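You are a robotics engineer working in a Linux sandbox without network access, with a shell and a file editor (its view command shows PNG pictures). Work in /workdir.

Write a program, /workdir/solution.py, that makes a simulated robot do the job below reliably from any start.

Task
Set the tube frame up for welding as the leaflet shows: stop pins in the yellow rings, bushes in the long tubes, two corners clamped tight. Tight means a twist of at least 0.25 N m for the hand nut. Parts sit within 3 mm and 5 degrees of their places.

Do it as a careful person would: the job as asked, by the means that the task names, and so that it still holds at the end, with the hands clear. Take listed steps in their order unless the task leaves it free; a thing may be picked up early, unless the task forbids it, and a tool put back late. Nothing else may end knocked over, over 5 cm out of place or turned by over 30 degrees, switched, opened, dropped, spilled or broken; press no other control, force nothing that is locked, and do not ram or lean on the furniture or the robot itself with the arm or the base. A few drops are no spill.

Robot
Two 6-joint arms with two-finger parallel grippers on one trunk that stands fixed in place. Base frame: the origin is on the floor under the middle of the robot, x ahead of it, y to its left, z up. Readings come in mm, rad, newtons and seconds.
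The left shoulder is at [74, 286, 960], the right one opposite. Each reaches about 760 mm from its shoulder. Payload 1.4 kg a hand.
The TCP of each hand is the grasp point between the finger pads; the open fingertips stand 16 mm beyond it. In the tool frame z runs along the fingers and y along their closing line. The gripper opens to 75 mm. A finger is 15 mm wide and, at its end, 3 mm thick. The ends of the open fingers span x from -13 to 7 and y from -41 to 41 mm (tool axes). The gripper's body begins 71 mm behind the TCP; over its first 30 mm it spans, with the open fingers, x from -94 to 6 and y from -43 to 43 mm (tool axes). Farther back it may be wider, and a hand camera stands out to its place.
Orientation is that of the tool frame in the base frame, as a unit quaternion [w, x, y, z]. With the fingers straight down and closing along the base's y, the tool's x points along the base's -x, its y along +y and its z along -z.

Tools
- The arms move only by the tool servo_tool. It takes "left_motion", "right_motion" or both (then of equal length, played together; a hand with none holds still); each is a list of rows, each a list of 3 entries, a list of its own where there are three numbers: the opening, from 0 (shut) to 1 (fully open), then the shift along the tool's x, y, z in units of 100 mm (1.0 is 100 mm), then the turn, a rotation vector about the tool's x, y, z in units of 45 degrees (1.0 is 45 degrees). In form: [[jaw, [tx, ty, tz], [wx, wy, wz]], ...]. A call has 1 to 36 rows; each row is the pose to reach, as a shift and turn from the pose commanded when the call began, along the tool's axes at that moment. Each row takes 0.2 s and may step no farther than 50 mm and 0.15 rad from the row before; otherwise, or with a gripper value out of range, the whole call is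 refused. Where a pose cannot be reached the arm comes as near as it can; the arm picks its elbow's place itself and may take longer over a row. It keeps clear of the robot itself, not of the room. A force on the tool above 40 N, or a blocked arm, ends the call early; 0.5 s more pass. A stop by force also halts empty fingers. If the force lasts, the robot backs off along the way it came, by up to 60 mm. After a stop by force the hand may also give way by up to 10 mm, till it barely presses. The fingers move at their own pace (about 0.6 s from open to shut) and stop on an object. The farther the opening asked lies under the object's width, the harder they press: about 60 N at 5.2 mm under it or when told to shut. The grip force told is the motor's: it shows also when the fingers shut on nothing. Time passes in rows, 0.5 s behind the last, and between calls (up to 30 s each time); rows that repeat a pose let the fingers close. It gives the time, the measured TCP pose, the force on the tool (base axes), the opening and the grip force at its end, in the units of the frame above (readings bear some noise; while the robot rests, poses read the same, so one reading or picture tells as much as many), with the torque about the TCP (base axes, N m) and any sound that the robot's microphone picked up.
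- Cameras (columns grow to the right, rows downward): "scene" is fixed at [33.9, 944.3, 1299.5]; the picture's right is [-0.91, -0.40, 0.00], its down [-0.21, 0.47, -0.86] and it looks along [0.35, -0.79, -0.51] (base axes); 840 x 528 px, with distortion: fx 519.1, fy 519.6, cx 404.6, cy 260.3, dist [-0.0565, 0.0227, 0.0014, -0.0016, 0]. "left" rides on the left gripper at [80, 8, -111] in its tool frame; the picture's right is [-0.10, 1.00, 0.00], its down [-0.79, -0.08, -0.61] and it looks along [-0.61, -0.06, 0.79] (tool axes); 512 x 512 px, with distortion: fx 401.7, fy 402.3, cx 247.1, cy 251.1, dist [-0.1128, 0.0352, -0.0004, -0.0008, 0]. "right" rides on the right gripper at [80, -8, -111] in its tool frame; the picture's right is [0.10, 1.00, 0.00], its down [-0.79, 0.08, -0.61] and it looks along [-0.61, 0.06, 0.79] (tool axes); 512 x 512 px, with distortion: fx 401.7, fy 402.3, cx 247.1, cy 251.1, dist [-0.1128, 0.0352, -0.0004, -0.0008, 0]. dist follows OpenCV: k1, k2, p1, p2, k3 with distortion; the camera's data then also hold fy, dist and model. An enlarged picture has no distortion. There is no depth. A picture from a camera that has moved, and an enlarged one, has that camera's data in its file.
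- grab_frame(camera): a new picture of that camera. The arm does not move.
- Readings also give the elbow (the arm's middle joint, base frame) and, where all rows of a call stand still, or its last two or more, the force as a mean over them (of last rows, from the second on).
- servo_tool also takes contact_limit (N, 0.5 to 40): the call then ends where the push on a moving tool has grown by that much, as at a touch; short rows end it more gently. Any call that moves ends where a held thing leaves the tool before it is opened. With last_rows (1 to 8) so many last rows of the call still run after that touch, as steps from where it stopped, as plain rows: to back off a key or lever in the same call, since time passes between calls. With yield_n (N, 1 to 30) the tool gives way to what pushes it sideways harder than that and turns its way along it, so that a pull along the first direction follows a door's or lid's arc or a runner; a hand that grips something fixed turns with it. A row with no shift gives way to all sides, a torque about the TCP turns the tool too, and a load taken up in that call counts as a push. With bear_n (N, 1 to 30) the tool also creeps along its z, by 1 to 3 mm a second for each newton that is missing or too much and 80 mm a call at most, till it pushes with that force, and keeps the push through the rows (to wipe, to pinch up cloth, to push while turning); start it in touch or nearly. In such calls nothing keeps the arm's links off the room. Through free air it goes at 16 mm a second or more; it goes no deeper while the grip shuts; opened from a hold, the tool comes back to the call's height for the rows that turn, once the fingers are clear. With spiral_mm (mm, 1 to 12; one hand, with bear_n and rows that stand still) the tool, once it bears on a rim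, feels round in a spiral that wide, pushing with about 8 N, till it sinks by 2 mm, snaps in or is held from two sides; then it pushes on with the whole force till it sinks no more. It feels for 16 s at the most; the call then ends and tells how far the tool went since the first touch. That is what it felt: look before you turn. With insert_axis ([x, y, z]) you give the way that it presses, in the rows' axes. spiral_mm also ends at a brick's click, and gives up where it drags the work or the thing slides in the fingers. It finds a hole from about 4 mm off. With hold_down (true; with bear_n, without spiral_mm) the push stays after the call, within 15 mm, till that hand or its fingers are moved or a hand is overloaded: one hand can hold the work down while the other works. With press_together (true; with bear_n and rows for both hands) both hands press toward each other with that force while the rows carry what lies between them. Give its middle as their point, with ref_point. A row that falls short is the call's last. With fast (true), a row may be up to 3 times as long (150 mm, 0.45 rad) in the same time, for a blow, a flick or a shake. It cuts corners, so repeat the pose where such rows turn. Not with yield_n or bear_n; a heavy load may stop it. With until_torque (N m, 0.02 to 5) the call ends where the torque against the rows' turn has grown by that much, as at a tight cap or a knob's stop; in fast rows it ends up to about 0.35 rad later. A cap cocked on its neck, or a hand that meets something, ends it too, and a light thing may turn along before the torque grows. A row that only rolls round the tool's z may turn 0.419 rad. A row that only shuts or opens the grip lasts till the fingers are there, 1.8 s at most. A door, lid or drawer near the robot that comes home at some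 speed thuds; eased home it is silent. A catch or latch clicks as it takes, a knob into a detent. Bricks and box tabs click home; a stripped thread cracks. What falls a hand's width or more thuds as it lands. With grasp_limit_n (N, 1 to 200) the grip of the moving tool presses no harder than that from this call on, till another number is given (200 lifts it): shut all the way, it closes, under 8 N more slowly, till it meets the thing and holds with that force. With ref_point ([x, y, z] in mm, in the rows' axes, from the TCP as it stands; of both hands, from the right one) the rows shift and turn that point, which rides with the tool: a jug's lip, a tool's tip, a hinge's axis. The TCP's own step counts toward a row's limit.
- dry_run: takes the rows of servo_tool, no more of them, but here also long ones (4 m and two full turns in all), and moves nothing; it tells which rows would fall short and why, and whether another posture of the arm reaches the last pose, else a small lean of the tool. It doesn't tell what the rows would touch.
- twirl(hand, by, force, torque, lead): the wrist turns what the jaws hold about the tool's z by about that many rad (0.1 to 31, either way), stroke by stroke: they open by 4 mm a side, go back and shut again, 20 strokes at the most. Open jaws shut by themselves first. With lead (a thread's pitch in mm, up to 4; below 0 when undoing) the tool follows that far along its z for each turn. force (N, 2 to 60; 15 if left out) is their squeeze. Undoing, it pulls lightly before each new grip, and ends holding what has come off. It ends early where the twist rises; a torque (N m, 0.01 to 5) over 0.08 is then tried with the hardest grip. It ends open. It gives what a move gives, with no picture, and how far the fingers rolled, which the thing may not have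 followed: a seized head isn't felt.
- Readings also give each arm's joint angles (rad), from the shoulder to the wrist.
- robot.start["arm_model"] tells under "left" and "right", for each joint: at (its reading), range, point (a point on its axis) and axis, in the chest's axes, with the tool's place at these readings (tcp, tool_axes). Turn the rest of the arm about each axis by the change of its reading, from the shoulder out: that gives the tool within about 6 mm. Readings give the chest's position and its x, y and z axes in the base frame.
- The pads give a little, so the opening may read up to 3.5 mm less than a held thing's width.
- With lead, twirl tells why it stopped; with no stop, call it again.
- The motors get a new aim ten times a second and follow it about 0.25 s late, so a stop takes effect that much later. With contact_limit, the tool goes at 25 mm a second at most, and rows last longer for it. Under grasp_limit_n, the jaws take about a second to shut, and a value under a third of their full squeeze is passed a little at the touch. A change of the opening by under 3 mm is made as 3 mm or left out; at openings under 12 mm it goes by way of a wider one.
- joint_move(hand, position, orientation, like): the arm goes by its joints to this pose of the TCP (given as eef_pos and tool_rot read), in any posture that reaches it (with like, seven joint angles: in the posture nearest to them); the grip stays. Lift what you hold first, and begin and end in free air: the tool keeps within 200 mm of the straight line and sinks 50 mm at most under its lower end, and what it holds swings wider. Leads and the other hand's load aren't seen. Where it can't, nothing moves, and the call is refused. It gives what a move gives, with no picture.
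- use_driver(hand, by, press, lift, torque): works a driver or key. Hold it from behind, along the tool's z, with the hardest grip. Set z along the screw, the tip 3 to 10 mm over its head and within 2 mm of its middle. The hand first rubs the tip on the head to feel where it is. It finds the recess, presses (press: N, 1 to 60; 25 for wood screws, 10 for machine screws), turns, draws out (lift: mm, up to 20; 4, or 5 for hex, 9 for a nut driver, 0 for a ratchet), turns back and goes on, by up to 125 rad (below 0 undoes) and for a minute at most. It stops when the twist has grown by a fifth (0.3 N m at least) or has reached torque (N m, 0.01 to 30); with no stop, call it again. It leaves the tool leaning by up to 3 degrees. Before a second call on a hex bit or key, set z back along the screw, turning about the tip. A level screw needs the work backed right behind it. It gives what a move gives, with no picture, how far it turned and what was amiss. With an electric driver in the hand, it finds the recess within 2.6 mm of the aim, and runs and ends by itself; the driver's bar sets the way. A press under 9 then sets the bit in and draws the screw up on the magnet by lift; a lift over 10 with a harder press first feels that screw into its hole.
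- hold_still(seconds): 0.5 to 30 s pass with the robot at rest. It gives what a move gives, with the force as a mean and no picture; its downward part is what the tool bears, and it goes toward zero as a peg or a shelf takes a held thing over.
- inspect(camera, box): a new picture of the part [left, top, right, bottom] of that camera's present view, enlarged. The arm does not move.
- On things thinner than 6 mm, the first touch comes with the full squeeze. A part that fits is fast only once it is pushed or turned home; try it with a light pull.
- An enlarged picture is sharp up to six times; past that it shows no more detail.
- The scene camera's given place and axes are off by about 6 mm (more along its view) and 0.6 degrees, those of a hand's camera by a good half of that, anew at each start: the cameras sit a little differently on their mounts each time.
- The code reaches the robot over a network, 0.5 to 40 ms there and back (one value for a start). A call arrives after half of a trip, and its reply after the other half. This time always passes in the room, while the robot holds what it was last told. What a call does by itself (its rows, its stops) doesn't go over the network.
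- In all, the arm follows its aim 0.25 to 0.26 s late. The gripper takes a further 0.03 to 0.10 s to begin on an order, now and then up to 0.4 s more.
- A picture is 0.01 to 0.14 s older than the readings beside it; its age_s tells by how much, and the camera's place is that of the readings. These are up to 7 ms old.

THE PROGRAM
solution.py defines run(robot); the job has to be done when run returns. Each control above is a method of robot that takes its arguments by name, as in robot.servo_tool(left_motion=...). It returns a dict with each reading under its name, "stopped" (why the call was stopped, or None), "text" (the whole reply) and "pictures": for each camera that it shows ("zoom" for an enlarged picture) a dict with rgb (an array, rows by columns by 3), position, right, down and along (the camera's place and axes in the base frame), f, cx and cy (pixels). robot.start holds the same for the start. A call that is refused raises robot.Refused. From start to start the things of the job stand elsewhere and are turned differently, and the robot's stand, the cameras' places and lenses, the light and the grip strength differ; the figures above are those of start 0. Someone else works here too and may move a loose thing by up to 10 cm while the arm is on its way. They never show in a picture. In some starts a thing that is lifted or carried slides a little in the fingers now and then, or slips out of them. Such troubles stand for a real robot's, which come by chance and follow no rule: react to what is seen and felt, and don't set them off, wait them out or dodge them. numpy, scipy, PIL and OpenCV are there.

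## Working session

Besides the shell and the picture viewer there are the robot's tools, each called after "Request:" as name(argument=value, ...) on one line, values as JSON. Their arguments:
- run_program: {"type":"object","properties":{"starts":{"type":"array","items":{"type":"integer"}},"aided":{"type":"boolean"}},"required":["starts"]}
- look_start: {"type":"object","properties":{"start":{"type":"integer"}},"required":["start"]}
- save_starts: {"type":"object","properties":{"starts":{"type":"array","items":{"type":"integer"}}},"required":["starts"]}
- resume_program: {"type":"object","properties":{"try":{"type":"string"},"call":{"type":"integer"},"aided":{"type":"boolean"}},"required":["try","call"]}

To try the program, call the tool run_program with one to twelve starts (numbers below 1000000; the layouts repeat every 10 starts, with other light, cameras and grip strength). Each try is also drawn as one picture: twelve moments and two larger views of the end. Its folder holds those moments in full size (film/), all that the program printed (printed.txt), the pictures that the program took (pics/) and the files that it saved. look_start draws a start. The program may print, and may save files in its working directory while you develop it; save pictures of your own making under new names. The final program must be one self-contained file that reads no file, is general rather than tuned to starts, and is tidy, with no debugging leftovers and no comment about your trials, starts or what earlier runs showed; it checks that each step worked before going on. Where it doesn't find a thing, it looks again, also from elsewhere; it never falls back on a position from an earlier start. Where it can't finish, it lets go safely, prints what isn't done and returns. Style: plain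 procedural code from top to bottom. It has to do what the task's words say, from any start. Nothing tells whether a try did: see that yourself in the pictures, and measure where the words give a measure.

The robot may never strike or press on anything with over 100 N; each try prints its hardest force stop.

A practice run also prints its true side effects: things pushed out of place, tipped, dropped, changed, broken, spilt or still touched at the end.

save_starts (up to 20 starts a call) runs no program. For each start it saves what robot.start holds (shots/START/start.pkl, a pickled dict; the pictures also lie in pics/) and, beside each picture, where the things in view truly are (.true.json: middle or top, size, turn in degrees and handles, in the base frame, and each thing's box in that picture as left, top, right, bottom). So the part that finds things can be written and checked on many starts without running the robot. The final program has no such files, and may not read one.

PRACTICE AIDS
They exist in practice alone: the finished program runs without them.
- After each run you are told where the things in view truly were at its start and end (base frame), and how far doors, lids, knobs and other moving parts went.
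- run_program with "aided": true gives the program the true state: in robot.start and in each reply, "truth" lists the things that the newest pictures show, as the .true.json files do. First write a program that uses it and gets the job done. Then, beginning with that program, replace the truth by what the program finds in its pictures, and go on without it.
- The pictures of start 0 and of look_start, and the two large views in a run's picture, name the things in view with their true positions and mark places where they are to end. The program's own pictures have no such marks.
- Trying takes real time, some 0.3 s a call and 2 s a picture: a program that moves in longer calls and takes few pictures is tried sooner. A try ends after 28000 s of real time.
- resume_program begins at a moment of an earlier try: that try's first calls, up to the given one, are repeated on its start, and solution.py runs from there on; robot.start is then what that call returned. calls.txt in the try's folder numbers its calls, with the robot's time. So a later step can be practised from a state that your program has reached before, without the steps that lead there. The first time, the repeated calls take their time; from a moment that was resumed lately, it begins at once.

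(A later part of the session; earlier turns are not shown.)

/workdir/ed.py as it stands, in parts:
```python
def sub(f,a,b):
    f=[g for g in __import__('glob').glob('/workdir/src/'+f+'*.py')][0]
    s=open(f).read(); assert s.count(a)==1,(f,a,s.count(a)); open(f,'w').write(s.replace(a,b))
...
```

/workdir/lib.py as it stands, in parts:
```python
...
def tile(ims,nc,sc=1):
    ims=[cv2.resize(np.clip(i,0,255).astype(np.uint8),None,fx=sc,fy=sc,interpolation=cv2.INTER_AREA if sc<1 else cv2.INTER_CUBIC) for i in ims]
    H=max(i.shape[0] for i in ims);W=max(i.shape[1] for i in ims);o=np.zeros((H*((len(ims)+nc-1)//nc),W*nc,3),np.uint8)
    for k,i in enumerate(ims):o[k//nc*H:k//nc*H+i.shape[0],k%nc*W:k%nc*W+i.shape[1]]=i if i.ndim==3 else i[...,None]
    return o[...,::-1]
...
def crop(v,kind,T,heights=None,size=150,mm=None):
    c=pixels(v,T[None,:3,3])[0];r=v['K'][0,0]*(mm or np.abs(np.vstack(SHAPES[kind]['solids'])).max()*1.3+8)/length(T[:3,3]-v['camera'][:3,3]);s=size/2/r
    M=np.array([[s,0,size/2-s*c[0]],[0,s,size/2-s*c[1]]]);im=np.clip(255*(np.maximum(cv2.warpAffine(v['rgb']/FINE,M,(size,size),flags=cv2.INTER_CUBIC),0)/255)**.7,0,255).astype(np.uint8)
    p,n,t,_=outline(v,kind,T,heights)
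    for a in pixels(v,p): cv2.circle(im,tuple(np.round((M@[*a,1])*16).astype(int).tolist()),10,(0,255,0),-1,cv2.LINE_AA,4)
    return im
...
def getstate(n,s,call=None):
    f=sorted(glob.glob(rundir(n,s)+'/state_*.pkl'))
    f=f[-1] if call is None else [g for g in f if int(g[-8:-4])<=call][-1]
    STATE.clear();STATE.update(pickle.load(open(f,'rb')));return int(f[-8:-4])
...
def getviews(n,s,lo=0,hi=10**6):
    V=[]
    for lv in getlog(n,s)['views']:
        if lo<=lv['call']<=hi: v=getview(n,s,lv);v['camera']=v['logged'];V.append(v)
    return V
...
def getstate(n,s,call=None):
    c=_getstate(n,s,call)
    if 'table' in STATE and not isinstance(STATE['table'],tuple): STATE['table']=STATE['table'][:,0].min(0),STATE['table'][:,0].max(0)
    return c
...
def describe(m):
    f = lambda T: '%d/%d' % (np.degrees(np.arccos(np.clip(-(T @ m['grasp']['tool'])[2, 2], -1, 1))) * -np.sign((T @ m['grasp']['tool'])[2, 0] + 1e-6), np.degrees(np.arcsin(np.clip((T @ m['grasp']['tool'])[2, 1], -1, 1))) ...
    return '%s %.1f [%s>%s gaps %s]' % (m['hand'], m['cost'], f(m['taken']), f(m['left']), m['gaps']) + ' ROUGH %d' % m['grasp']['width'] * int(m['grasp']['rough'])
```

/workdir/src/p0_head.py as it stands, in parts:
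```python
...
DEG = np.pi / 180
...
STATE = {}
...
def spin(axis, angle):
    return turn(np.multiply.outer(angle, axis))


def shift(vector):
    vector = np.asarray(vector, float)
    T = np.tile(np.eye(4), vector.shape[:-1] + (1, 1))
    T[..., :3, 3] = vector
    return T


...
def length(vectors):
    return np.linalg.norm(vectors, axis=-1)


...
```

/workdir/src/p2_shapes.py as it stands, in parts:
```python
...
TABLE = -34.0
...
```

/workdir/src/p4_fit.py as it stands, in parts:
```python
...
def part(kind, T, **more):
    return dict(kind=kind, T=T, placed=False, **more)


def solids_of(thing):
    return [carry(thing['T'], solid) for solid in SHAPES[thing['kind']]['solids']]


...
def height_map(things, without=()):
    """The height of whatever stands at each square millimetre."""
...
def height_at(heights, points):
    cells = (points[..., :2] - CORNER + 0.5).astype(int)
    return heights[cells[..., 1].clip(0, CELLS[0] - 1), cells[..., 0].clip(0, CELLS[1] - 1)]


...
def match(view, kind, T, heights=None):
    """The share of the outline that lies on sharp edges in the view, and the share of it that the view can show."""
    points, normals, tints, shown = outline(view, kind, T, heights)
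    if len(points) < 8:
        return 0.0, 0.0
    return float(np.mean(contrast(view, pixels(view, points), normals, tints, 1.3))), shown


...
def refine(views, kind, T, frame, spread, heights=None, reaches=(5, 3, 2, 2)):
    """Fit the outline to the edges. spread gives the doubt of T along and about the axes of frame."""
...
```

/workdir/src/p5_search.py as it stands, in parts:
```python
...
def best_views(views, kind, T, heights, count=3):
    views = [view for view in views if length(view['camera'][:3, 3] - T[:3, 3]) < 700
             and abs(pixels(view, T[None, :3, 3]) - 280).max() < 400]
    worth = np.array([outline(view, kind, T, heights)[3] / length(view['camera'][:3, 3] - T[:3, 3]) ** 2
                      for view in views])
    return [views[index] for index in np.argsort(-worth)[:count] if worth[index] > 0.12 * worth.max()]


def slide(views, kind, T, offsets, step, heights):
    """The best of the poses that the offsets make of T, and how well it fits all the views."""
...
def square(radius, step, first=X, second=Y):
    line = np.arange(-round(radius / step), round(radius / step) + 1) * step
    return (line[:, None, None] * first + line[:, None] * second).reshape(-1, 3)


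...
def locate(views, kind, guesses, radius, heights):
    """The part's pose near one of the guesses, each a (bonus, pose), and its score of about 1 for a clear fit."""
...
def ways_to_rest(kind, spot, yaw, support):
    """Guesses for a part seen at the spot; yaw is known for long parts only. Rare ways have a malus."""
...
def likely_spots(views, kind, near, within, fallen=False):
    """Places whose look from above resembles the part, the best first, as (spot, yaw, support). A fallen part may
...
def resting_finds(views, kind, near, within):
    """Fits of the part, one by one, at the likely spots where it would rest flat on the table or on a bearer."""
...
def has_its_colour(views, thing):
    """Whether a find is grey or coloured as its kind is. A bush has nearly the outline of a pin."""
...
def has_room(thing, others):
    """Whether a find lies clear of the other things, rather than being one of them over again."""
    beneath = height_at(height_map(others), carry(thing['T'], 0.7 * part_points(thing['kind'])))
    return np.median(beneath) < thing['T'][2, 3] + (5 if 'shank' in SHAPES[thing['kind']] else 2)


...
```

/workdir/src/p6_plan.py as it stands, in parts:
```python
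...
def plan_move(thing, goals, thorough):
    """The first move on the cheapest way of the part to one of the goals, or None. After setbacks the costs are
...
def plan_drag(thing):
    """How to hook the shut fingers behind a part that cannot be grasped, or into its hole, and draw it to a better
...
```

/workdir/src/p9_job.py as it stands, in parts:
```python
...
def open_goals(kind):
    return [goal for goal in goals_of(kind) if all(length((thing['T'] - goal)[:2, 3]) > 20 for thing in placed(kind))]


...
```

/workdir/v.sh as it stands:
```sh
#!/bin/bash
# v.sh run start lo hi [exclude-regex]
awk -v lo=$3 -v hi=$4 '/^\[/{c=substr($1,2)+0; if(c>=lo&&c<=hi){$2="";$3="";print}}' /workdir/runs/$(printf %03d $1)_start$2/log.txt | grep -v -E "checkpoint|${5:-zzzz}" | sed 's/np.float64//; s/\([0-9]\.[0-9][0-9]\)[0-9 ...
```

View /tmp/m.png

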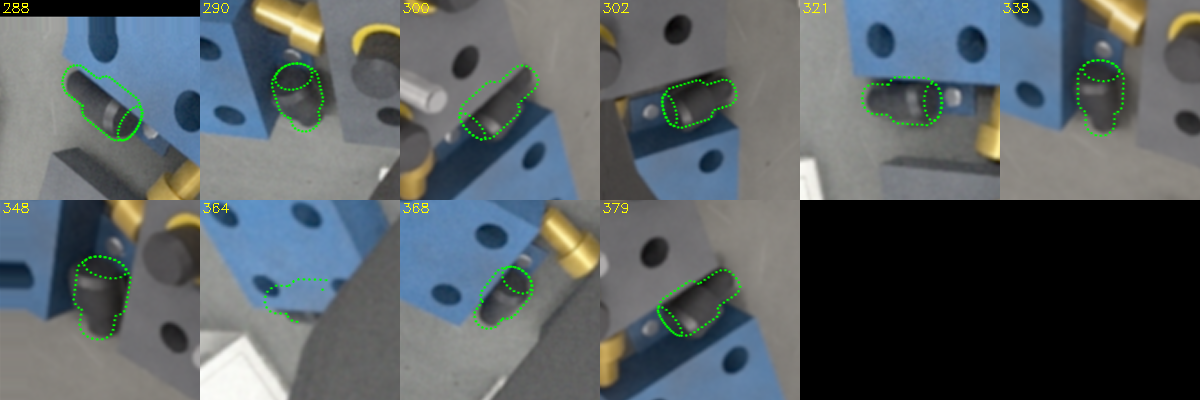

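```bash
cd /workdir; cat src/p2*.py; cat src/p4*.py | head -80; cat > t201.py <<'E'
from lib import *
print(getstate(34,105,308))
P=np.array([124,-208,-22.])
H=height_map(STATE['things'])
for lo,hi in((283,308),(309,340),(283,379)):
    V=getviews(34,105,lo,hi)
    S=likely_spots(V,'pin',np.zeros(3),np.inf)
    print(len(S),[(i,s[0],s[2]) for i,s in enumerate(S) if length((s[0]-P)[:2])<30])
    sc,T=locate(V,'pin',ways_to_rest('pin',P,0,TABLE),21,H)
    th=part('pin',T,score=sc)
    print(sc,T[:3,3],T[:3,2],has_its_colour(V,th),has_room(th,STATE['things']),height_at(H,T[:3,3]) - np.vstack(solids_of(th))[:, 2].min())
    print([ (v['call'],np.round(match(v,'pin',T,H),2)) for v in best_views(V,'pin',T,H,6)])
E
python3 t201.py; grep -i -A3 'pin' runs/034_start105/*.txt | grep -i -E 'true|end' | head
```

```text
# ---------------------------------------------------------------- shapes

TABLE = -34.0
TALLEST = TABLE + 41
GRID = np.array([(x, y, 0) for x in range(-100, 101, 50) for y in range(-150, 151, 50)], float)
RINGED = np.array([(abs(x), abs(y)) in ((50, 150), (100, 100)) for x, y, _ in GRID])
STUDS = np.array([(50, -100, 0), (-50, 100, 0)], float)
STUD_TOP, PITCH = 60.0, 1.5
BRIGHT, STEEL = np.ones(3) / 3, np.zeros(3)


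def circle(radius, z, count=32):
    angle = np.arange(count) * 2 * np.pi / count
    return np.stack([radius * np.cos(angle), radius * np.sin(angle), np.full(count, float(z))], 1)


def lathe(*profile):
    return np.vstack([circle(radius, z) for radius, z in profile])


def box(xs, ys, zs):
    return np.array(list(itertools.product(xs, ys, zs)), float)


def tube_shape(half, holed):
    """A mitred square tube along x, its long side towards +y. Faces run anticlockwise seen from outside."""
    top = np.array([(half, 12.5, 12.5), (-half, 12.5, 12.5), (25 - half, -12.5, 12.5), (half - 25, -12.5, 12.5)])
    bottom = top * [1, 1, -1]
    faces = [(top, Z), (np.array([top[1], top[0], bottom[0], bottom[1]]), Y),
             (np.array([top[3], top[2], bottom[2], bottom[3]]), -Y)]
    faces += [(circle(8, 12.5)[::-1], Z)] * holed
    return dict(solids=[np.vstack([top, bottom])], faces=faces, tint=STEEL, hue=None, period=360,
                rests=[(0, 12.5), (90, 12.5), (-90, 12.5)])


def nut_solids():
    lobe = lathe((8, -0.8), (8, 13), (7, 14)) + [13, 0, 0]
    return [lathe((11, -15), (11, -1)), lathe((18.3, -1), (18.3, 13), (12, 15))] + list(
        carry(spin(Z, np.arange(6) * np.pi / 3), lobe))


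def leaflet_shape():
    edge, rise = box((0,), (-211, 211), (0,)), np.array([150, 0, 260])
    strips = [np.vstack([edge + rise * k / 20, edge + rise * (k + 1) / 20]) for k in range(20)]
    return dict(solids=strips, seen=[np.vstack([edge, edge + rise])], faces=[], tint=BRIGHT, period=360, rests=[(0, 6)])


# solids are convex; tint weighs the colours so that the part stands out from its surroundings; faces are brighter
# than what borders them when they look up; rests are (roll in degrees, height of the origin); period is the turn,
# in degrees, after which the upright part looks the same; shank is the length that sinks into a hole.
SHAPES = {
    'pin': dict(solids=[lathe((6.4, -20.5), (7.85, -18), (7.85, -1.5)), lathe((12, -1.5), (12, 16.5), (9.5, 20.5))],
                faces=[(circle(9.5, 20.5), Z), (circle(6.4, -20.5), -Z)], tint=STEEL, hue=None, period=0, shank=19,
                rests=[(0, 20.5), (90, 12), (180, 20.5)]),
    'bush': dict(solids=[lathe((6.4, -19), (7.85, -16.5), (7.85, 4)), lathe((12, 4), (12, 18), (11, 19))],
                 faces=[(circle(4, 19)[::-1], Z)], tint=np.array([.5, .5, -1]), hue=43, period=0, shank=23,
                 rests=[(0, 19), (79, 11), (180, 19)]),
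    'washer': dict(solids=[lathe((13, -4.05), (13, 4.05))], tint=STEEL, hue=None, period=0,
                   faces=[(circle(13, 4.05), Z), (circle(5.2, 4.5)[::-1], Z)], rests=[(0, 4.5), (90, 13)]),
    'bar': dict(solids=[box((-50, 50), (-11, 11), (-7, 7))], faces=[(circle(5.6, 7)[::-1], Z)],
                tint=np.array([1., -1, 0]), hue=22, period=180, rests=[(0, 7), (90, 11)]),
    'nut': dict(solids=nut_solids(), faces=[], tint=np.array([1., -1, 0]), hue=2, period=60,
                rests=[(0, 15), (90, 19.3), (60, 17.1), (180, 15)]),
    'long tube': tube_shape(137, True),
    'short tube': tube_shape(87, False),
    'rack': dict(solids=[box((-117, 117), (-45, 45), (-15, 15))], extras=[box((-137, 137), (-13, 13), (-5,))],
                 faces=[], tint=np.array([-1., 0, 1]), hue=213, period=180, rests=[(0, 15)]),
    'leaflet': leaflet_shape(),
}

# A finger's cross-sections from its tip: tool z, its back edge's x, its thickness. Its front edge lies at x = 7.
FINGER = np.array([(16, -5, 3), (9, -13, 3.5), (1, -20, 5), (-12, -30, 6.5), (-31, -45, 13), (-43, -58, 19),
                   (-52, -75, 23), (-56, -95, 24), (-70, -95, 26)], float)


def finger_solids(width):
    slices = [box((back, 7), (width / 2, width / 2 + thick), (z,)) for z, back, thick in FINGER]
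    return [np.vstack(pair) * [1, side, 1] for side in (1, -1) for pair in zip(slices, slices[1:])]


# ---------------------------------------------------------------- heights of the scene

CORNER, CELLS = np.array([-450.0, -800.0]), (1600, 950)


def part(kind, T, **more):
    return dict(kind=kind, T=T, placed=False, **more)


def solids_of(thing):
    return [carry(thing['T'], solid) for solid in SHAPES[thing['kind']]['solids']]


def raise_to(heights, solid):
    corners = np.round((solid[:, :2] - CORNER) * 16).astype(np.int32)
    cv2.fillConvexPoly(heights, cv2.convexHull(corners), float(solid[:, 2].max()), shift=4)


def height_map(things, without=()):
    """The height of whatever stands at each square millimetre."""
    solids = [box((-127.5, 127.5), (-177.5, 177.5), (0,))] + [circle(5, STUD_TOP) + stud for stud in STUDS]
    solids.append(carry(STATE['floor'], box((-200, 172), (-400, 400), (842,))))
    for thing in things:
        if not any(thing is other for other in without):
            solids += solids_of(thing) + [carry(thing['T'], extra) for extra in SHAPES[thing['kind']].get('extras', [])]
    heights = np.full(CELLS, TABLE, np.float32)
    for solid in sorted(solids, key=lambda solid: solid[:, 2].max()):
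        raise_to(heights, solid)
    return heights


def height_at(heights, points):
    cells = (points[..., :2] - CORNER + 0.5).astype(int)
    return heights[cells[..., 1].clip(0, CELLS[0] - 1), cells[..., 0].clip(0, CELLS[1] - 1)]


def disc(radius):
    return cv2.getStructuringElement(cv2.MORPH_ELLIPSE, (2 * radius + 1,) * 2)


def widen(heights, margin):
    return cv2.dilate(heights, disc(margin))


# ---------------------------------------------------------------- finding parts by their outlines

def spread_along(view, loop, spacing):
    """Points at even steps in the picture round a closed loop, and the way the loop runs at each."""
    loop = np.vstack([loop, loop[:1]])
    runs = np.diff(pixels(view, loop), axis=0)
    ends = np.r_[0, np.cumsum(length(runs) + 1e-6)]
    at = np.linspace(0, ends[-1], int(np.clip(ends[-1] / spacing, 10, 160)), endpoint=False) + 0.01
    points = np.stack([np.interp(at, ends, column) for column in loop.T], 1)
    runs = runs[np.searchsorted(ends, at).clip(1, len(runs)) - 1]
    return points, np.stack([runs[:, 1], -runs[:, 0]], 1) / (length(runs)[:, None] + 1e-9)


def in_sight(view, points, heights):
    towards = view['camera'][:3, 3] - points
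    sight = points + np.multiply.outer(np.arange(2, 80, 3), towards / length(towards)[..., None])
    return (sight[..., 2] > height_at(heights, sight) - 0.5).all(0)


def outline(view, kind, T, heights=None):
    """Points on the part's edges as the view shows them, their outward normals and the tint that falls there."""
    shape = SHAPES[kind]
    spacing = max(2.5, view['K'][0, 0] * 2.0 / length(T[:3, 3] - view['camera'][:3, 3]))
    found = []
    solids = [carry(T, solid) for solid in shape.get('seen', shape['solids'])]
    flats = [pixels(view, solid).astype(np.float32) for solid in solids]
    orders = [cv2.convexHull(flat, returnPoints=False)[:, 0] for flat in flats]
    for index, (solid, order) in enumerate(zip(solids, orders)):
        points, normals = spread_along(view, solid[order], spacing)
        beside, keep = pixels(view, points) + normals, np.ones(len(points), bool)
        for other in range(len(solids)):
            if other != index:
                corners = flats[other][orders[other]]
                runs, to = np.roll(corners, -1, 0) - corners, beside[:, None] - corners
                keep &= (runs[:, 0] * to[..., 1] - runs[:, 1] * to[..., 0] < 0).any(1)
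        found.append((points[keep], normals[keep], np.tile(shape['tint'], (keep.sum(), 1))))
308
144 [(5, array([ 114., -204.,    0.]), np.float32(-34.0)), (50, array([ 135., -207.,    0.]), np.float32(-34.0)), (93, array([ 108., -183.,    0.]), np.float32(-34.0))]
0.4494000001303161 [ 122.86 -209.42  -22.  ] [-0.7   0.71  0.  ] True True 1.5086532556551902e-07
[(288, array([0.27, 0.51])), (290, array([0.56, 0.82])), (302, array([0.07, 0.72])), (308, array([0.36, 0.45])), (292, array([0.45, 0.42])), (300, array([-0.06,  0.5 ]))]
140 [(1, array([ 111., -207.,    0.]), np.float32(-34.0)), (27, array([ 132., -207.,    0.]), np.float32(-34.0)), (127, array([ 105., -225.,    0.]), np.float32(-3.9999764))]
0.45179148683421777 [ 124.83 -209.22  -22.  ] [-0.99 -0.13  0.  ] True True 2.1155353380208908e-07
[(338, array([0.6 , 0.78])), (321, array([0.29, 0.6 ]))]
147 [(1, array([ 114., -204.,    0.]), np.float32(-34.0)), (69, array([ 135., -207.,    0.]), np.float32(-34.0))]
0.4494000001303161 [ 122.86 -209.42  -22.  ] [-0.7   0.71  0.  ] True True 1.5086532556551902e-07
[(288, array([0.27, 0.51])), (290, array([0.56, 0.82])), (302, array([0.07, 0.72])), (308, array([0.36, 0.45])), (292, array([0.45, 0.42])), (360, array([0.33, 0.42]))]
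```

```bash
cd /workdir; ls runs/034_start105 | head -30; sed -n 80,150p src/p4*.py; cat src/p6*.py
```

```text
calls.txt
film
film.png
log.pkl
log.txt
pics
printed.txt
solution.py
state_0087.pkl
state_0105.pkl
state_0123.pkl
state_0142.pkl
state_0169.pkl
state_0192.pkl
state_0222.pkl
state_0252.pkl
state_0272.pkl
state_0308.pkl
state_0379.pkl
state_0420.pkl
state_0490.pkl
state_0549.pkl
state_0626.pkl
state_0695.pkl
        found.append((points[keep], normals[keep], np.tile(shape['tint'], (keep.sum(), 1))))
    for loop, normal in shape['faces']:
        towards = view['camera'][:3, 3] - carry(T, loop).mean(0)
        if towards @ T[:3, :3] @ normal > 0.1 * length(towards):
            points, normals = spread_along(view, carry(T, loop), spacing)
            found.append((points, -normals, np.tile(BRIGHT * shape['tint'].any(), (len(points), 1))))
    points, normals, tints = (np.vstack(column) for column in zip(*found))
    keep = visible(view, pixels(view, points)) & ((points - view['camera'][:3, 3]) @ view['camera'][:3, 2] > 30)
    if heights is not None:
        keep &= in_sight(view, points, heights)
    return points[keep], normals[keep], tints[keep], keep.mean()


def fall(steps, tints):
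    """Colour steps as drops of their tints; where the tint is nil, a step of any kind counts."""
    return np.where(tints.any(-1), (steps * tints).sum(-1), length(steps) / 3 ** 0.5)


def contrast(view, uv, normals, tints, gap):
    """How clear an edge of the right kind and direction lies at each point: about 1 for a clear one."""
    inner, outer = colours_at(view, uv - gap * normals), colours_at(view, uv + gap * normals)
    drop, light = fall(inner - outer, tints), (inner + outer) @ BRIGHT / 2
    if tints.any():
        return np.clip(drop / (0.26 * light + 3), -0.5, 1)
    runs = gap * normals[:, ::-1] * [1, -1]
    along = fall(colours_at(view, uv - runs) - colours_at(view, uv + runs), tints)
    noise = view['grain'] + 0.01 * light + 0.1
    return np.clip((1.15 * drop ** 2 - 1.8 * along ** 2) / (drop ** 2 + noise ** 2), -0.4, 1.1)


def match(view, kind, T, heights=None):
    """The share of the outline that lies on sharp edges in the view, and the share of it that the view can show."""
    points, normals, tints, shown = outline(view, kind, T, heights)
    if len(points) < 8:
        return 0.0, 0.0
    return float(np.mean(contrast(view, pixels(view, points), normals, tints, 1.3))), shown


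def edge_misses(view, kind, T, nudges, reach, heights):
    """Per outline point: how it moves with each nudge of the part, how far off the nearest edge lies within the
    reach, and the weight of that."""
    points, normals, tints, _ = outline(view, kind, T, heights)
    if len(points) < 8:
        return np.zeros((0, len(nudges) + 2))
    uv, offsets = pixels(view, points), np.linspace(-reach, reach, 21)
    colours = colours_at(view, uv[:, None] + normals[:, None] * offsets[:, None], cv2.INTER_CUBIC)
    falls = fall(-np.gradient(colours, offsets, axis=1), tints[:, None])
    miss, slope = steepest(falls, offsets, 1 - 0.5 * (offsets / reach) ** 2)
    trust = np.clip(slope / (0.05 * colours.mean((1, 2)) + 1), 0, 1) ** 2 * min(1, 30 / len(points)) / 0.1
    return np.c_[((pixels(view, carry(nudges, points)) - uv) * normals).sum(-1).T, miss, trust]


def refine(views, kind, T, frame, spread, heights=None, reaches=(5, 3, 2, 2)):
    """Fit the outline to the edges. spread gives the doubt of T along and about the axes of frame."""
    spread, step, start = np.array(spread, float), np.zeros(6), inverse(frame) @ T
    for reach in reaches:
        nudges = frame @ pose_of((step + 0.01 * np.eye(6)) * spread) @ start @ inverse(T)
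        rows = np.vstack([edge_misses(view, kind, T, nudges, reach, heights) for view in views])
        effect, miss, trust, change = rows[:, :6] / 0.01, rows[:, 6], rows[:, 7], np.zeros(6)
        for scale in np.array([1, 0.5, 0.3, 0.2, 0.2]) * reach:
            weight = trust / (1 + ((miss - effect @ change) / scale) ** 2) ** 2
            change = np.linalg.solve((effect.T * weight) @ effect + np.eye(6), effect.T @ (weight * miss) - step)
        step = step + change
        T = frame @ pose_of(step * spread) @ start
    return T




# ---------------------------------------------------------------- choosing grasps

# Width between the fingers, height of the fingertips in the part's frame, and places along the part.
GRIPS = {'pin': (24, 2.0, [0]), 'bush': (24, 6.5, [0]), 'washer': (26, -3.0, [0]), 'nut': (38.5, -7.0, [0]),
         'bar': (22, -4.5, [0, 15, -15, 32, -32]), 'short tube': (25, -8.5, [0, 15, -15, 30, -30]),
         'long tube': (25, -8.5, [0, 15, -15, 30, -30, 50, -50, 70, -70])}
# From roomy to tight: how far each finger opens, the margin kept round it, and the cost.
ROOMS = [(8, 7, 0.0), (5, 4, 0.5), (3, 2, 2.0)]
HOLES = {'washer': 10.4, 'bar': 11.2, 'long tube': 16}
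PAD, TIP = 10 * Z, 14 * Z
BODY = np.vstack([box(np.linspace(-95, 8, 7), np.linspace(-43, 43, 6), (-70, -93)),
                  box((30, 55), (-12, 12), (-118,)), box((79, 103), (-20, 0, 20), (-113, -137))]
                 + [circle(32, z, 8) - 44 * X for z in (-120, -150, -180)])


def finger_section(z):
    return [np.interp(-z, -FINGER[:, 0], FINGER[:, column]) for column in (1, 2)]


def finger_points(width, gap):
    """Points on the fingers round a part of this width, out to where they stand when each is open by the gap."""
    rows = []
    for z in (16, 12, 8, 1, -6, -14, -23, -32, -43, -55, -68):
        back, thick = finger_section(z)
        sides = np.linspace(1, gap + thick, int((gap + thick) / 12) + 2) + width / 2
        rows.append(box(np.linspace(back, 7, int((7 - back) / 12) + 2), np.r_[sides, -sides], (z,)))
    return np.vstack(rows)


def span_of(kind):
    """For long parts, the distance from the middle at which a wrong turn is reckoned."""
    return 0.45 * radius_of(kind) if radius_of(kind) > 40 else 0


def is_toppled(T):
    return abs(T[..., 2, 2]) < 0.9


def is_lying(kind, T):
    """Whether the part is a round one that lies on its side."""
    return not span_of(kind) and is_toppled(T)


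def part_points(kind):
    """Points all over the part's surface."""
    corners = np.vstack(SHAPES[kind]['solids'])
    if len(corners) > 8:
        return corners[::4]
    return np.linspace(corners[corners[:, 0] > 0], corners[corners[:, 0] > 0] * [-1, 1, 1], 25).reshape(-1, 3)


def overlap(heights, tools, points, margins):
    """How far each tool pose has to rise for the points to keep their margins above the heights."""
    points = carry(tools, points)
    return (height_at(heights, points) + margins - points[..., 2]).max(-1)


def surroundings(without=()):
    heights = height_map(STATE['things'], without)
    return {margin: widen(heights, margin) for margin in (0, 2, 4, 7, 12)}


def room_for(tools, width, maps):
    """For each tool pose the first of ROOMS that the hand has there, or their number for none."""
    rooms = np.full(len(tools), len(ROOMS))
    for index, (gap, margin, _) in list(enumerate(ROOMS))[::-1]:
        tried = np.flatnonzero(rooms == index + 1)
        fingers = finger_points(width, gap)
        clear = overlap(maps[margin], tools[tried], fingers, 1 + (16 - fingers[:, 2]) * margin / 100) < 0
        clear &= overlap(maps[12 if margin > 2 else 7], tools[tried], BODY, 2 + margin) < 0
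        rooms[tried[clear]] = index
    return rooms


def rough_grasps(kind):
    """Grasps of a round part that lies on its side, aslant or end to end. They turn it in the fingers by an unknown
    amount, so they serve only to fetch it to a handier place."""
    lying, head = spin(X, SHAPES[kind]['rests'][1][0] * DEG), {'pin': 8, 'bush': 12, 'nut': 4}[kind]
    leans = [-35, -28, -20, -10, 5, 20, 30, 36, 42, 48, 54]
    for degrees, lean in itertools.product([0, 22, 45, 68, 112, 135, 158], leans):
        for yaw in np.array([degrees, degrees + 180]) * DEG:
            tool = downward(carry(lying, [head * np.sin(yaw) ** 2 * Z])[0] * [1, 1, 0], yaw, lean * DEG) @ shift(-PAD)
            width = 2 * abs(carry(inverse(tool) @ lying, part_points(kind))[:, 1]).max()
            yield inverse(lying) @ tool, 1 + np.sin(2 * yaw) ** 2, 4 * round(width / 4), True


def plain_grasps(kind, lowest):
    """Grasps from above, leaning along the part's x, whose fingertips reach down to this height in its frame."""
    width, _, places = GRIPS[kind]
    leans = np.r_[-180:-145:10, -145:-30:5, -30:35:10, 35:57:3, 60:125:10, 125:150:5, 150:180:10]
    leans = leans if kind in ('pin', 'bush', 'nut') else leans[abs(leans) < 60]
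    pad = np.array([-2 if kind == 'nut' else 0, 0, 10])
    tips = np.array([(7, 0, 16), (-5, 0, 16), (-13, 0, 9), (-20, 0, 1)]) - pad
    for yaw, place, lean in itertools.product([0, np.pi][:1 + ('tube' in kind)], places, leans * DEG):
        slope = np.clip(lean, -0.8, 0.8)
        depth = (tips @ [np.sin(slope), 0, np.cos(slope)]).max()
        height = lowest + depth if abs(lean) < 2.1 else min(lowest + depth, SHAPES[kind]['rests'][0][1] - depth - 3)
        yield (downward([place, 0, height], yaw, lean) @ shift(-pad),
               (place / 30) ** 2 + 0.3 * ('shank' in SHAPES[kind] and lean < 0.1), width, False)


def edge_grasps(kind):
    """Shallow grasps of a long part that lies on its side. They serve only to roll it back."""
    for roll, (tool, cost, _, _) in itertools.product((-90, 90), plain_grasps(kind, 1)):
        if cost < 0.3 and tool[2, 2] < -0.75:
            yield spin(X, roll * DEG) @ tool, cost, 2 * SHAPES[kind]['rests'][0][1], True


@functools.lru_cache(None)
def grasps_of(kind, toppled=False):
    """Tool poses in the part's frame, with what each costs, its width and whether it is a rough one."""
    grasps = list(plain_grasps(kind, GRIPS[kind][1]))
    if toppled and kind != 'washer':
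        grasps += edge_grasps(kind) if span_of(kind) else rough_grasps(kind)
    return np.array(grasps, [('tool', float, (4, 4)), ('cost', float), ('width', float), ('rough', bool)])


def stances(kind, T, rolls=(0, 6, -6, 12, -12, 18, -18, 24, -24)):
    """Poses in which the part may be taken from T or left there, and what each costs. A long one may be rolled
    about a lower edge by these degrees."""
    period = SHAPES[kind]['period']
    if period < 180:
        return T @ spin(Z, np.arange(0, 360, 10) * DEG), np.zeros(36)
    starts, rolled = (T @ spin(Z, np.arange(0, 360, period) * DEG))[:, None], spin(X, np.array(rolls) * DEG)
    edges = box((0,), (-1, 1), (-1, 1)) * [0, GRIPS[kind][0] / 2, SHAPES[kind]['rests'][0][1]]
    edges = edges[carry(starts @ rolled, edges)[..., 2].argmin(-1)]
    poses = starts @ shift(edges) @ rolled @ shift(-edges)
    return poses.reshape(-1, 4, 4), np.tile(np.minimum(np.abs(rolls), 24) / 7, len(poses))


def strokes_from(free):
    """For poses at steps of 10 degrees round a circle: how many degrees the hand can turn on clockwise from each."""
    return 10 * np.cumprod([np.roll(free, steps, 0) for steps in range(20)], 0)[1:].sum(0)


def chances(kind, poses, costs, grasps, maps):
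    """For each hand and grasp: the least cost of holding the part in one of the poses, that pose and the room."""
    tools = poses[:, None] @ grasps['tool']
    costs = costs[:, None] + (np.arccos(np.clip(-tools[..., 2, 2], -1, 1)) / (40 * DEG)) ** 2
    if is_lying(kind, poses[0]):
        costs = costs + (tools[..., 2, 1] / 0.25) ** 2
    tried = costs < 7
    tried[:, grasps['rough']] &= is_toppled(poses)[:, None]
    if not span_of(kind):
        tried[1:, grasps['rough']] = False
    totals, rooms = np.full((2,) + costs.shape, np.inf), np.full(costs.shape, len(ROOMS))
    for total, hand in zip(totals, SIDE):
        total[tried] = costs[tried] + np.maximum(strain(hand, tools[tried]), strain(hand, shift(45 * Z) @ tools[tried]))
    for width in set(grasps['width']):
        tried = np.isfinite(totals).any(0) & (grasps['width'] == width)
        if tried.any():
            rooms[tried] = room_for(tools[tried], width, maps)
    totals += np.array([cost for _, _, cost in ROOMS] + [np.inf])[rooms]
    if kind == 'nut' and poses[0, 2, 3] > STUD_TOP:
        strokes = np.array([strokes_from(np.isfinite(total)) for total in totals])
        totals += np.where(strokes < 90, np.inf, (170 - strokes).clip(0) / 30)
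    best = totals.argmin(1)
    return totals.min(1), poses[best], rooms[best, np.arange(len(grasps))]


def on_table(place, margin):
    """Whether the place lies within the margin of the rectangle in which things of the job have been seen."""
    return (STATE['table'][0] - margin < place).all() and (place < STATE['table'][1] + margin).all()


def resting_places(thing, maps):
    """Free places where the part can be put down on its way: plain holes, the plate's top and the table."""
    kind, shape, places = thing['kind'], SHAPES[thing['kind']], []
    rests, flat = shape['rests'][:1 if span_of(kind) or thing['T'][2, 2] > 0.9 else 2], -widen(-maps[0], 4)
    if thing['T'][2, 2] < -0.9:
        rests = [rests[0], (90, GRIPS[kind][0] / 2)]
    if 'shank' in shape:
        places = [shift(hole + (rests[0][1] - shape['shank']) * Z) for hole in GRID[~RINGED]
                  if height_at(maps[12], hole + circle(12, 0, 8)).max() < 1]
        rests = rests[1:]
    for (roll, middle), x, y in itertools.product(rests, range(-175, 176, 50), range(-475, 476, 50)):
        support = height_at(maps[0], np.array([x, y]))
        if support in (TABLE, 0) and on_table([x, y], 0):
            for yaw in range(0, 360 if roll else shape['period'] if span_of(kind) else 1, 30):
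                T = shift([x, y, support + middle]) @ spin(Z, yaw * DEG) @ spin(X, roll * DEG)
                points = carry(T, part_points(kind))
                if height_at(maps[12], points).max() <= support <= height_at(flat, points).min():
                    places.append(T)
    return places


def ways_to_take(kind, T, grasps, maps):
    """Like chances, for a part that lies at T. A standing nut's lobes have to face the pads in pairs."""
    poses, costs = stances(kind, T)
    if kind == 'nut':
        costs = costs + np.array([0, 1.5, np.inf, 0.5 if is_lying(kind, T) else np.inf, np.inf, 1.5] * 6)
    totals, poses, rooms = chances(kind, poses, 1.5 * costs, grasps, maps)
    return totals + grasps['cost'], poses, rooms


def plan_move(thing, goals, thorough):
    """The first move on the cheapest way of the part to one of the goals, or None. After setbacks the costs are
    shaken, so that another grasp gets its turn."""
    kind, maps = thing['kind'], surroundings([thing])
    grasps = grasps_of(kind, thorough and is_toppled(thing['T']))
    grasps = grasps[~grasps['rough'] | np.isfinite(ways_to_take(kind, thing['T'], grasps, maps)[0]).any(0)]
    take, taken, take_rooms = ways_to_take(kind, thing['T'], grasps, maps)
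    take = take + STATE['dice'].uniform(0, np.clip(STATE['setbacks'] - 1, 0, 7), take.shape)
    places = list(goals)
    options = [chances(kind, *stances(kind, T), grasps, maps) for T in places]
    leave = np.array([option[0] for option in options])
    if thorough and np.isfinite(take).any() and (take + leave).min() > 3.5:
        places += resting_places(thing, maps)
        rolls = (0, 35, -35) if grasps['rough'].any() else (0,)
        options += [chances(kind, *stances(kind, T, rolls), grasps, maps) for T in places[len(goals):]]
        at = np.array([option[0] for option in options])
        leave = np.concatenate([leave, np.inf + at[len(goals):]])
        for _ in range(3):
            onward = 2.5 + (at + grasps['cost'] + leave.min(0)).min((1, 2))
            leave[len(goals):] = (at + onward[:, None, None])[len(goals):]
    detours = np.array([length(T[:3, 3] - thing['T'][:3, 3]) / 2000 for T in places])
    totals = take + leave + detours[:, None, None]
    place, side, grasp = np.unravel_index(totals.argmin(), totals.shape)
    if not np.isfinite(totals.min()):
        return None
    _, left, leave_rooms = options[place]
    return dict(thing=thing, cost=totals.min(), take=take[side, grasp], hand=list(SIDE)[side], grasp=grasps[grasp],
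                final=place < len(goals), place=places[place], taken=taken[side, grasp], left=left[side, grasp],
                gaps=[ROOMS[rooms[side, grasp]][0] for rooms in (take_rooms, leave_rooms)])


def plan_nudge(thing):
    """The grasp by which a long part on the plate is best slid into its place, or None."""
    kind, grasps = thing['kind'], grasps_of(thing['kind'])
    poses, costs = stances(kind, thing['T'])
    take, taken, rooms = chances(kind, poses, 4 * costs, grasps, surroundings([thing]))
    take = take + 0.1 * grasps['cost'] + 0.3 * np.array([[STATE[hand]['parked']] for hand in SIDE])
    side, grasp = np.unravel_index(take.argmin(), take.shape)
    if np.isfinite(take.min()):
        return dict(thing=thing, hand=list(SIDE)[side], grasp=grasps[grasp], taken=taken[side, grasp],
                    gaps=[ROOMS[rooms[side, grasp]][0]])


def slanted(angles):
    """Tool turns for rows of bearing, lean and roll."""
    return spin(Z, angles[..., 0]) @ spin(Y, np.pi - angles[..., 1]) @ spin(Z, angles[..., 2])


def finger_edges(angles, way, sections):
    """For each turn of the tool, how far points on its shut fingers lie along the way, to the left of it and up."""
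    edges = [box(np.linspace(back, 7, 4), (-thick, thick), (z,))
             for z, back, thick in zip(sections, *finger_section(np.array(sections)))]
    return np.moveaxis(carry(slanted(angles), np.vstack(edges)) @ np.c_[way, np.cross(Z, way), Z], -1, 0)


def hooked(angles, way, depth):
    """Places of the slanted tool at which its shut fingers reach the depth below the origin and stand just behind it,
    seen along the way; and the risk that they slip past, which is less where they bear broadly."""
    ahead, across, up = finger_edges(angles, way, range(16, -36, -3))
    ahead = np.where(up < up.min(1, keepdims=True) + depth, ahead, -99)
    weights = np.exp(ahead / 2) / np.exp(ahead / 2).sum(1, keepdims=True)
    middle = (weights * across).sum(1)
    breadth, gap = (weights * abs(across - middle[:, None])).sum(1), min(5, depth - 2)
    places = -np.c_[ahead.max(1) + gap, middle, up.min(1) + depth] @ [way, np.cross(Z, way), Z]
    return places, np.exp(-breadth / 3) + (5 - gap) / 2


def nested(angles, way, depth):
    """Like hooked, for fingers in a hole round the origin that is 3.6 times as wide as they reach into it. The risk
    is that of a shallow hold and of riding up its rim."""
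    *flat, up = finger_edges(angles, way, np.arange(16, 6, -0.7))
    below = up.min(1, keepdims=True) + depth - up
    flat = np.where(below > 0, flat, np.nan)
    middle = (np.nanmax(flat, 2) + np.nanmin(flat, 2)) / 2
    fits = np.nanmax(np.hypot(*(flat - middle[..., None])), 1) < 1.8 * depth - 0.7
    ramp = (np.nanmax(flat[0], 1) - np.where(below > 0.7 * depth, flat[0], -99).max(1)) / depth
    risk = np.where(fits, 2 * ramp + 25 / depth ** 2, np.inf)
    return -np.c_[middle.T, up.min(1) + depth] @ [way, np.cross(Z, way), Z], risk


def touch_costs(hand, tools, maps):
    costs = strain(hand, tools)
    tried = np.isfinite(costs)
    blocked = np.maximum(overlap(maps[2], tools[tried], finger_points(0, 0), -1.5),
                         overlap(maps[7], tools[tried], BODY, 8))
    costs[tried] += np.where(blocked > 0, np.inf, 0)
    return costs


def drawn(T, touch, way):
    """The poses of a part that is pushed along the way at a point of its edge: off its middle, it swings round like
    a cart. None if that point is straight behind a long part."""
    shares, arm = np.linspace(8 / length(way), 1, 12), (touch - T[:3, 3]) * [1, 1, 0]
    angle = np.arctan2(np.cross(way, arm)[2], way @ arm) * (length(arm) > 25)
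    turned = 2 * np.arctan(np.tan(angle / 2) * np.exp(-shares * length(way) / (1.7 * length(arm) + 1))) - angle
    if abs(angle) < 2.2 and abs(turned[-1]) < 50 * DEG:
        return shift(np.outer(shares, way)) @ about(touch, turned) @ T


def ease_of(kind, poses, maps):
    """What it costs to grasp the part after a push through these poses; None if it cannot be pushed there."""
    if np.ptp(height_at(maps[0], carry(poses, part_points(kind)))) < 2 and on_table(poses[-1, :2, 3], 20):
        return ways_to_take(kind, poses[-1], grasps_of(kind, is_toppled(poses[-1])), maps)[0].min()


def outlook(thing, maps):
    """A map of what it costs to push the part on, round all that is in the way, to where it can be grasped."""
    T, costs = thing['T'], np.full(CELLS, 99, np.float32)
    for pose in shift(square(280, 40)) @ T:
        ease = ease_of(thing['kind'], pose[None], maps)
        if ease is not None and ease < 10:
            cv2.circle(costs, (pose[:2, 3] - CORNER).astype(int).tolist(), 5, float(ease), -1)
    cells = np.dstack(np.meshgrid(np.arange(CELLS[1]), np.arange(CELLS[0]))) + CORNER
    far = np.min([length(cells - arm_base(hand, STATE[hand]['errors'])[:2, 3]) for hand in SIDE], 0)
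    free = (maps[12] == height_at(maps[0], T[:3, 3])) & (maps[0] == maps[12])
    for _ in range(100):
        costs = np.where(free, np.minimum(costs, 0.4 - widen(-costs, 5)), 99).astype(np.float32)
    return costs + (far - 660).clip(0) / 10


def pushes(thing, maps):
    """The free ways in which the part can be pushed over what it rests on. Gives for each direction and point of its
    edge, or its hole, the depths for the fingers, and the distances with what the push and a grasp after it cost."""
    kind, T, later = thing['kind'], thing['T'], outlook(thing, maps)
    surface, axis = carry(T, part_points(kind)), T[:3, 2] * is_lying(kind, T) + T[:3, 0] * bool(span_of(kind))
    deepest = min(np.ptp(surface[:, 2]), 24 if is_lying(kind, T) else 14)
    depths = {deepest, min(deepest, 8), 3 if np.ptp(surface[:, 2]) < 15 else 8}
    holds = [(hooked, along, depths) for along in {0, 1.7 * span_of(kind), -1.7 * span_of(kind)}]
    holds += [(nested, 0, [HOLES[kind] / 3.6])] if kind in HOLES and abs(T[2, 2]) > 0.9 else []
    for (hold, along, depths), degrees in itertools.product(holds, range(0, 360, 10)):
        way, ends, costs = spin(Z, degrees * DEG)[:3, 0], {}, []
        middle = T[:3, 3] + (along + 8 * is_lying(kind, T)) * axis
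        behind = ((middle - surface) @ way)[abs((surface - middle) @ np.cross(Z, way)) < 13].max() * (hold is hooked)
        touch = np.r_[(middle - behind * way)[:2], surface[:, 2].max()]
        for distance in (25, 45, 65, 90, 120):
            poses = drawn(T, touch, distance * way)
            ease = None if poses is None else ease_of(kind, poses, maps)
            if ease is None:
                break
            costs.append(min(ease, 5 + height_at(later, poses[-1, :3, 3])))
            been = sum(length(start - poses[-1, :3, 3]) < 18 for start, _, _ in STATE['drags'])
            ends[distance] = 0.7 * costs[-1] + 0.3 * (costs[-2] if distance > 25 else costs[-1] + 3) + distance / 90 \
                + 0.5 * (along != 0) + 2 * been + 5 * abs(axis @ way * np.cross(axis, way)[2]) * (hold is hooked)
        for depth in depths if ends else []:
            failed = sum(length(start - T[:3, 3]) < 12 and (way @ former > 0.8) + 0.5 * (depth == deep)
                         for start, former, deep in STATE['drags'])
            yield hold, way, touch, depth, {distance: cost + 2 * failed + (deepest - depth) / 8 * (hold is hooked)
                                            for distance, cost in ends.items()}


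def plan_drag(thing):
    """How to hook the shut fingers behind a part that cannot be grasped, or into its hole, and draw it to a better
    place; or None. The hand may come more upright on the way."""
    T, maps, whole, best = thing['T'], surroundings([thing]), surroundings(), dict(cost=np.inf)
    every = box(range(0, 360, 10), np.r_[0:55:5, 55:73:2.5], range(-120, 121, 15)) * DEG
    shares = np.linspace(0, 1, 4)[:, None, None]
    options = sorted(pushes(thing, maps), key=lambda option: min(option[-1].values()))
    for hand in SIDE:
        angles = every[np.isfinite(strain(hand, shift(T[:3, 3] + 30 * Z) @ slanted(every)))]
        for hold, way, touch, depth, ends in options if len(angles) else []:
            if min(ends.values()) > best['cost']:
                break
            places, risk = hold(angles, way, depth)
            tools = shift(touch + places) @ slanted(angles)
            costs = angles[:, 1] ** 2 + risk + touch_costs(hand, tools, whole if hold is hooked else maps) \
                + strain(hand, shift(35 * Z) @ tools)
            some = np.repeat(np.argsort(costs)[:min(40, np.isfinite(costs).sum())], 2)
            rising = np.resize([0, 0.3 * DEG * (hold is hooked)], len(some))
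            for distance in ends if len(some) else []:
                tips = carry(tools[some], [TIP])[:, 0] + shares * (distance + 7) * way
                strokes = shift(tips) @ slanted(angles[some] - shares * np.outer(rising * distance, Y)) @ shift(-TIP)
                totals = ends[distance] + costs[some] + 0.5 * (rising > 0) \
                    + touch_costs(hand, shift(2 * Z) @ strokes[1:], maps).mean(0)
                if totals.min() < best['cost']:
                    best = dict(thing=thing, cost=totals.min(), hand=hand, stroke=strokes[:, totals.argmin()],
                                touch=touch, way=distance * way, depth=depth,
                                borne=depth < 5 or touch[2] - depth < height_at(maps[0], touch) + 2)
                    best.update(ease=ends[distance], angles=angles[some[totals.argmin()]] / DEG)  # DBG
    return best if best['cost'] < np.inf else None
```

```bash
cd /workdir; cat > t202.py <<'E'
from lib import *
print(getstate(34,105,308))
P=np.array([124,-208,-22.])
H=height_map(STATE['things'])
V=getviews(34,105,283,308)
VA=getviews(34,105,283,379)
res=[]
for yaw in range(0,360,15):
  for tilt in (0,15,-15,30,-30):
    T=shift(P+[0,0,abs(tilt)/5])@spin(Z,yaw*DEG)@spin(X,(90+tilt)*DEG)
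    near=best_views(VA,'pin',T,H,5)
    s,T=slide(near,'pin',T,square(15,3),3,H)
    res.append((s,yaw,tilt,T))
res.sort(key=lambda r:-r[0])
ims=[]
for s,yaw,tilt,T in res[:5]:
    near=best_views(VA,'pin',T,H,6)
    T=refine(near,'pin',T,shift(T[:3,3]),[3,3,3,.15,.15,.15],H,(5,4,3,2,2))
    print(round(s,2),yaw,tilt,T[:3,3],T[:3,2],[np.round(match(v,'pin',T,H),2) for v in near],locate(VA,'pin',[(0,T)],3,H)[0])
    ims+=[crop(v,'pin',T,H,200,40) for v in near]+[np.zeros((200,200,3))]*(6-len(near))
cv2.imwrite('/tmp/m.png',tile(ims[:18],6))
T=res[0][3]
E
python3 t202.py
```

```text
308
0.47 285 0 [ 123.97 -208.27  -22.26] [-0.97 -0.13  0.19] [array([0.97, 0.56]), array([0.47, 0.85]), array([0.51, 0.82]), array([0.67, 0.84]), array([0.64, 0.84]), array([0.64, 0.85])] 0.5943347823760181
0.45 285 -15 [ 124.03 -208.25  -22.28] [-0.97 -0.14  0.19] [array([0.97, 0.56]), array([0.51, 0.82]), array([0.47, 0.85]), array([0.69, 0.84]), array([0.64, 0.84]), array([0.64, 0.85])] 0.5888146812449467
0.44 225 -30 [ 124.87 -219.9   -16.15] [-0.5   0.78  0.37] [array([-0.04,  0.6 ]), array([0.21, 0.74]), array([0.5 , 0.78]), array([0.4 , 0.81]), array([0.51, 0.78]), array([0.4 , 0.79])] 0.26254165098957966
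0.43 270 -15 [ 124.03 -208.23  -22.14] [-0.97 -0.14  0.19] [array([0.94, 0.57]), array([0.47, 0.83]), array([0.51, 0.86]), array([0.69, 0.85]), array([0.68, 0.61]), array([0.64, 0.85])] 0.6066992321816006
0.43 270 -30 [ 126.7  -207.93  -15.  ] [-0.75 -0.12  0.65] [array([0.26, 0.87]), array([0.28, 1.  ]), array([0.48, 1.  ]), array([0.47, 0.97]), array([0.13, 0.93]), array([0.51, 1.  ])] 0.2569507217518064
```

```bash
cd /workdir; ./v.sh 34 105 379 900 'sight|settled' 220 | head -60; cat runs/034_start105/printed.txt
```

```text
[379 MOVE pin [ 44.15 157.14 20.5 ] [100. 100.] left 2.1 [9/0>9/0 gaps [8, 8]]
[381 seen pin 0.66 [-0. -0. -0.] [-2.06 3.02 -2.17]
[383 trim [-1.51 -0.03 0. 0. ] [-0.33 -0.28 1.09 -0.53 -0.51 -0.74]
[384 trim [ 0.23 -1.09 0.46 0. ] [-0.34 -0.27 0.88 -0.46 -0.07 -0.59]
[385 closed 0.0 [-4.61 -0.63 -2.13 -0.22 1.83 0. ]
[385 MISHAP the fingers did not close on a pin
[420 REVIEWED 13 {'pin': 1} [('pin', (0.98), array([ 100., -100., 2.]), array([0., 0., 1.]))]
[420 SEARCH pin []
[490 SEARCH pin []
[549 SEARCH pin []
[626 SEARCH pin []
[695 memory 326 cpu 332.73 real 1962.84
Not done: 1 of 8 of the kind pin are not set.
Not done: 2 of 2 of the kind long tube are not set.
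Not done: 2 of 2 of the kind short tube are not set.
Not done: 2 of 2 of the kind bush are not set.
Not done: 2 of 2 of the kind bar are not set.
Not done: 2 of 2 of the kind washer are not set.
Not done: 2 of 2 of the kind nut are not set.
```

```bash
cd /workdir; cat > t203.py <<'E'
from lib import *
print(getstate(34,105,308))
T=shift([124,-208.3,-22.2])@spin(Z,(-82)*DEG)@spin(X,79*DEG)
print(T[:3,2])
th=part('pin',T,score=.6);STATE['things'].append(th)
t=time.time()
for thorough in (False,True):
    m=plan_move(th,open_goals('pin'),thorough)
    print(m and (describe(m),m['take'],m['place'][:3,3]),time.time()-t)
p=plan_drag(th)
print(p and (p['hand'],p['cost'],p['way'],p['depth']),time.time()-t)
E
python3 t203.py
```

```text
308
[-0.97 -0.14  0.19]
None 0.08873844146728516
None 0.17600655555725098
('right', np.float64(4.42638569812844), array([64.01, 11.29,  0.  ]), 8) 2.2966973781585693
```

```bash
cd /workdir; cat ed.py; python3 - <<'E'
from ed import *
sub('p2',"rests=[(0, 20.5), (90, 12), (180, 20.5)]),","rests=[(0, 20.5), (90, 12), (79, 11.7), (180, 20.5)]),")
E
cat > t204.py <<'E'
from lib import *
for lo,hi,near,within in((283,308,np.array([100,-200,0]),150),(309,345,np.zeros(3),np.inf),(309,379,np.zeros(3),np.inf),(421,490,np.zeros(3),np.inf),(491,549,np.zeros(3),np.inf)):
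    getstate(34,105,308)
    V=getviews(34,105,lo,hi);t=time.time()
    F=sorted(resting_finds(V,'pin',near,within),key=lambda t:-t['score'])
    print(len(V),round(time.time()-t),[(round(t['score'],2),t['T'][:3,3].round(),round(t['T'][2,2],2),int(has_its_colour(V,t)),int(has_room(t,STATE['things']))) for t in F[:7]])
E
python3 t204.py
```

```text
def sub(f,a,b):
    f=[g for g in __import__('glob').glob('/workdir/src/'+f+'*.py')][0]
    s=open(f).read(); assert s.count(a)==1,(f,a,s.count(a)); open(f,'w').write(s.replace(a,b))
def cut(f,a,z,b):
    f=[g for g in __import__('glob').glob('/workdir/src/'+f+'*.py')][0]
    s=open(f).read(); assert s.count(a)==1,(f,a,s.count(a)); i=s.index(a); j=s.index(z,i+1) if z else len(s); open(f,'w').write(s[:i]+b+s[j:])
8 13 [(np.float64(0.61), array([ 124., -208.,  -22.]), np.float64(0.19), 1, 1), (np.float64(0.6), array([ 124., -208.,  -22.]), np.float64(0.19), 1, 1), (np.float64(0.39), array([   7., -155.,   20.]), np.float64(-1.0), 1, 1), (np.float64(0.38), array([  65., -228.,    8.]), np.float64(0.19), 0, 1), (np.float64(0.33), array([102., -38.,  12.]), np.float64(0.19), 1, 1), (np.float64(0.31), array([   5., -104.,   12.]), np.float64(0.0), 1, 1), (np.float64(0.28), array([ 100., -142.,   12.]), np.float64(-0.0), 1, 1)]
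14 18 [(np.float64(0.58), array([ 124., -209.,  -22.]), np.float64(0.19), 1, 1), (np.float64(0.58), array([ 124., -209.,  -22.]), np.float64(0.19), 1, 1), (np.float64(0.58), array([ 124., -209.,  -22.]), np.float64(0.19), 1, 1), (np.float64(0.55), array([  71., -208.,  -22.]), np.float64(0.19), 1, 1), (np.float64(0.42), array([ 86., -67.,   2.]), np.float64(1.0), 1, 1), (np.float64(0.41), array([-114.,  218.,  -22.]), np.float64(-0.0), 1, 1), (np.float64(0.4), array([-46.,  56.,  12.]), np.float64(0.0), 1, 1)]
28 21 [(np.float64(0.85), array([ 44., 157.,  20.]), np.float64(1.0), 1, 1), (np.float64(0.62), array([ 124., -208.,  -22.]), np.float64(0.19), 1, 1), (np.float64(0.59), array([ 93., 106.,   2.]), np.float64(1.0), 0, 1), (np.float64(0.46), array([376., -61., -22.]), np.float64(0.19), 1, 1), (np.float64(0.44), array([-224.,  105.,  -22.]), np.float64(0.0), 1, 1), (np.float64(0.38), array([197., 260., -22.]), np.float64(0.19), 1, 1), (np.float64(0.36), array([ 65., 279., -22.]), np.float64(0.19), 1, 1)]
26 18 [(np.float64(0.57), array([-138.,  -32.,  -22.]), np.float64(-0.0), 1, 1), (np.float64(0.57), array([ 124., -208.,  -22.]), np.float64(0.19), 1, 1), (np.float64(0.51), array([ 408., -104.,  -22.]), np.float64(0.19), 1, 1), (np.float64(0.49), array([445., -13., -22.]), np.float64(0.0), 1, 1), (np.float64(0.43), array([-18., 218., -22.]), np.float64(-0.0), 1, 1), (np.float64(0.39), array([-142.,  182.,  -22.]), np.float64(0.19), 1, 1), (np.float64(0.38), array([418.,  60., -22.]), np.float64(0.19), 1, 1)]
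24 22 [(np.float64(0.7), array([ 124., -209.,  -22.]), np.float64(0.19), 1, 1), (np.float64(0.51), array([389., -55., -22.]), np.float64(-0.0), 1, 1), (np.float64(0.42), array([382., -70., -22.]), np.float64(0.19), 1, 1), (np.float64(0.38), array([ 27., 216., -22.]), np.float64(0.0), 1, 1), (np.float64(0.36), array([   9., -103.,   12.]), np.float64(0.19), 1, 1), (np.float64(0.35), array([ 27., 217., -22.]), np.float64(-0.0), 1, 1), (np.float64(0.35), array([439.,  48., -22.]), np.float64(0.19), 1, 1)]
```

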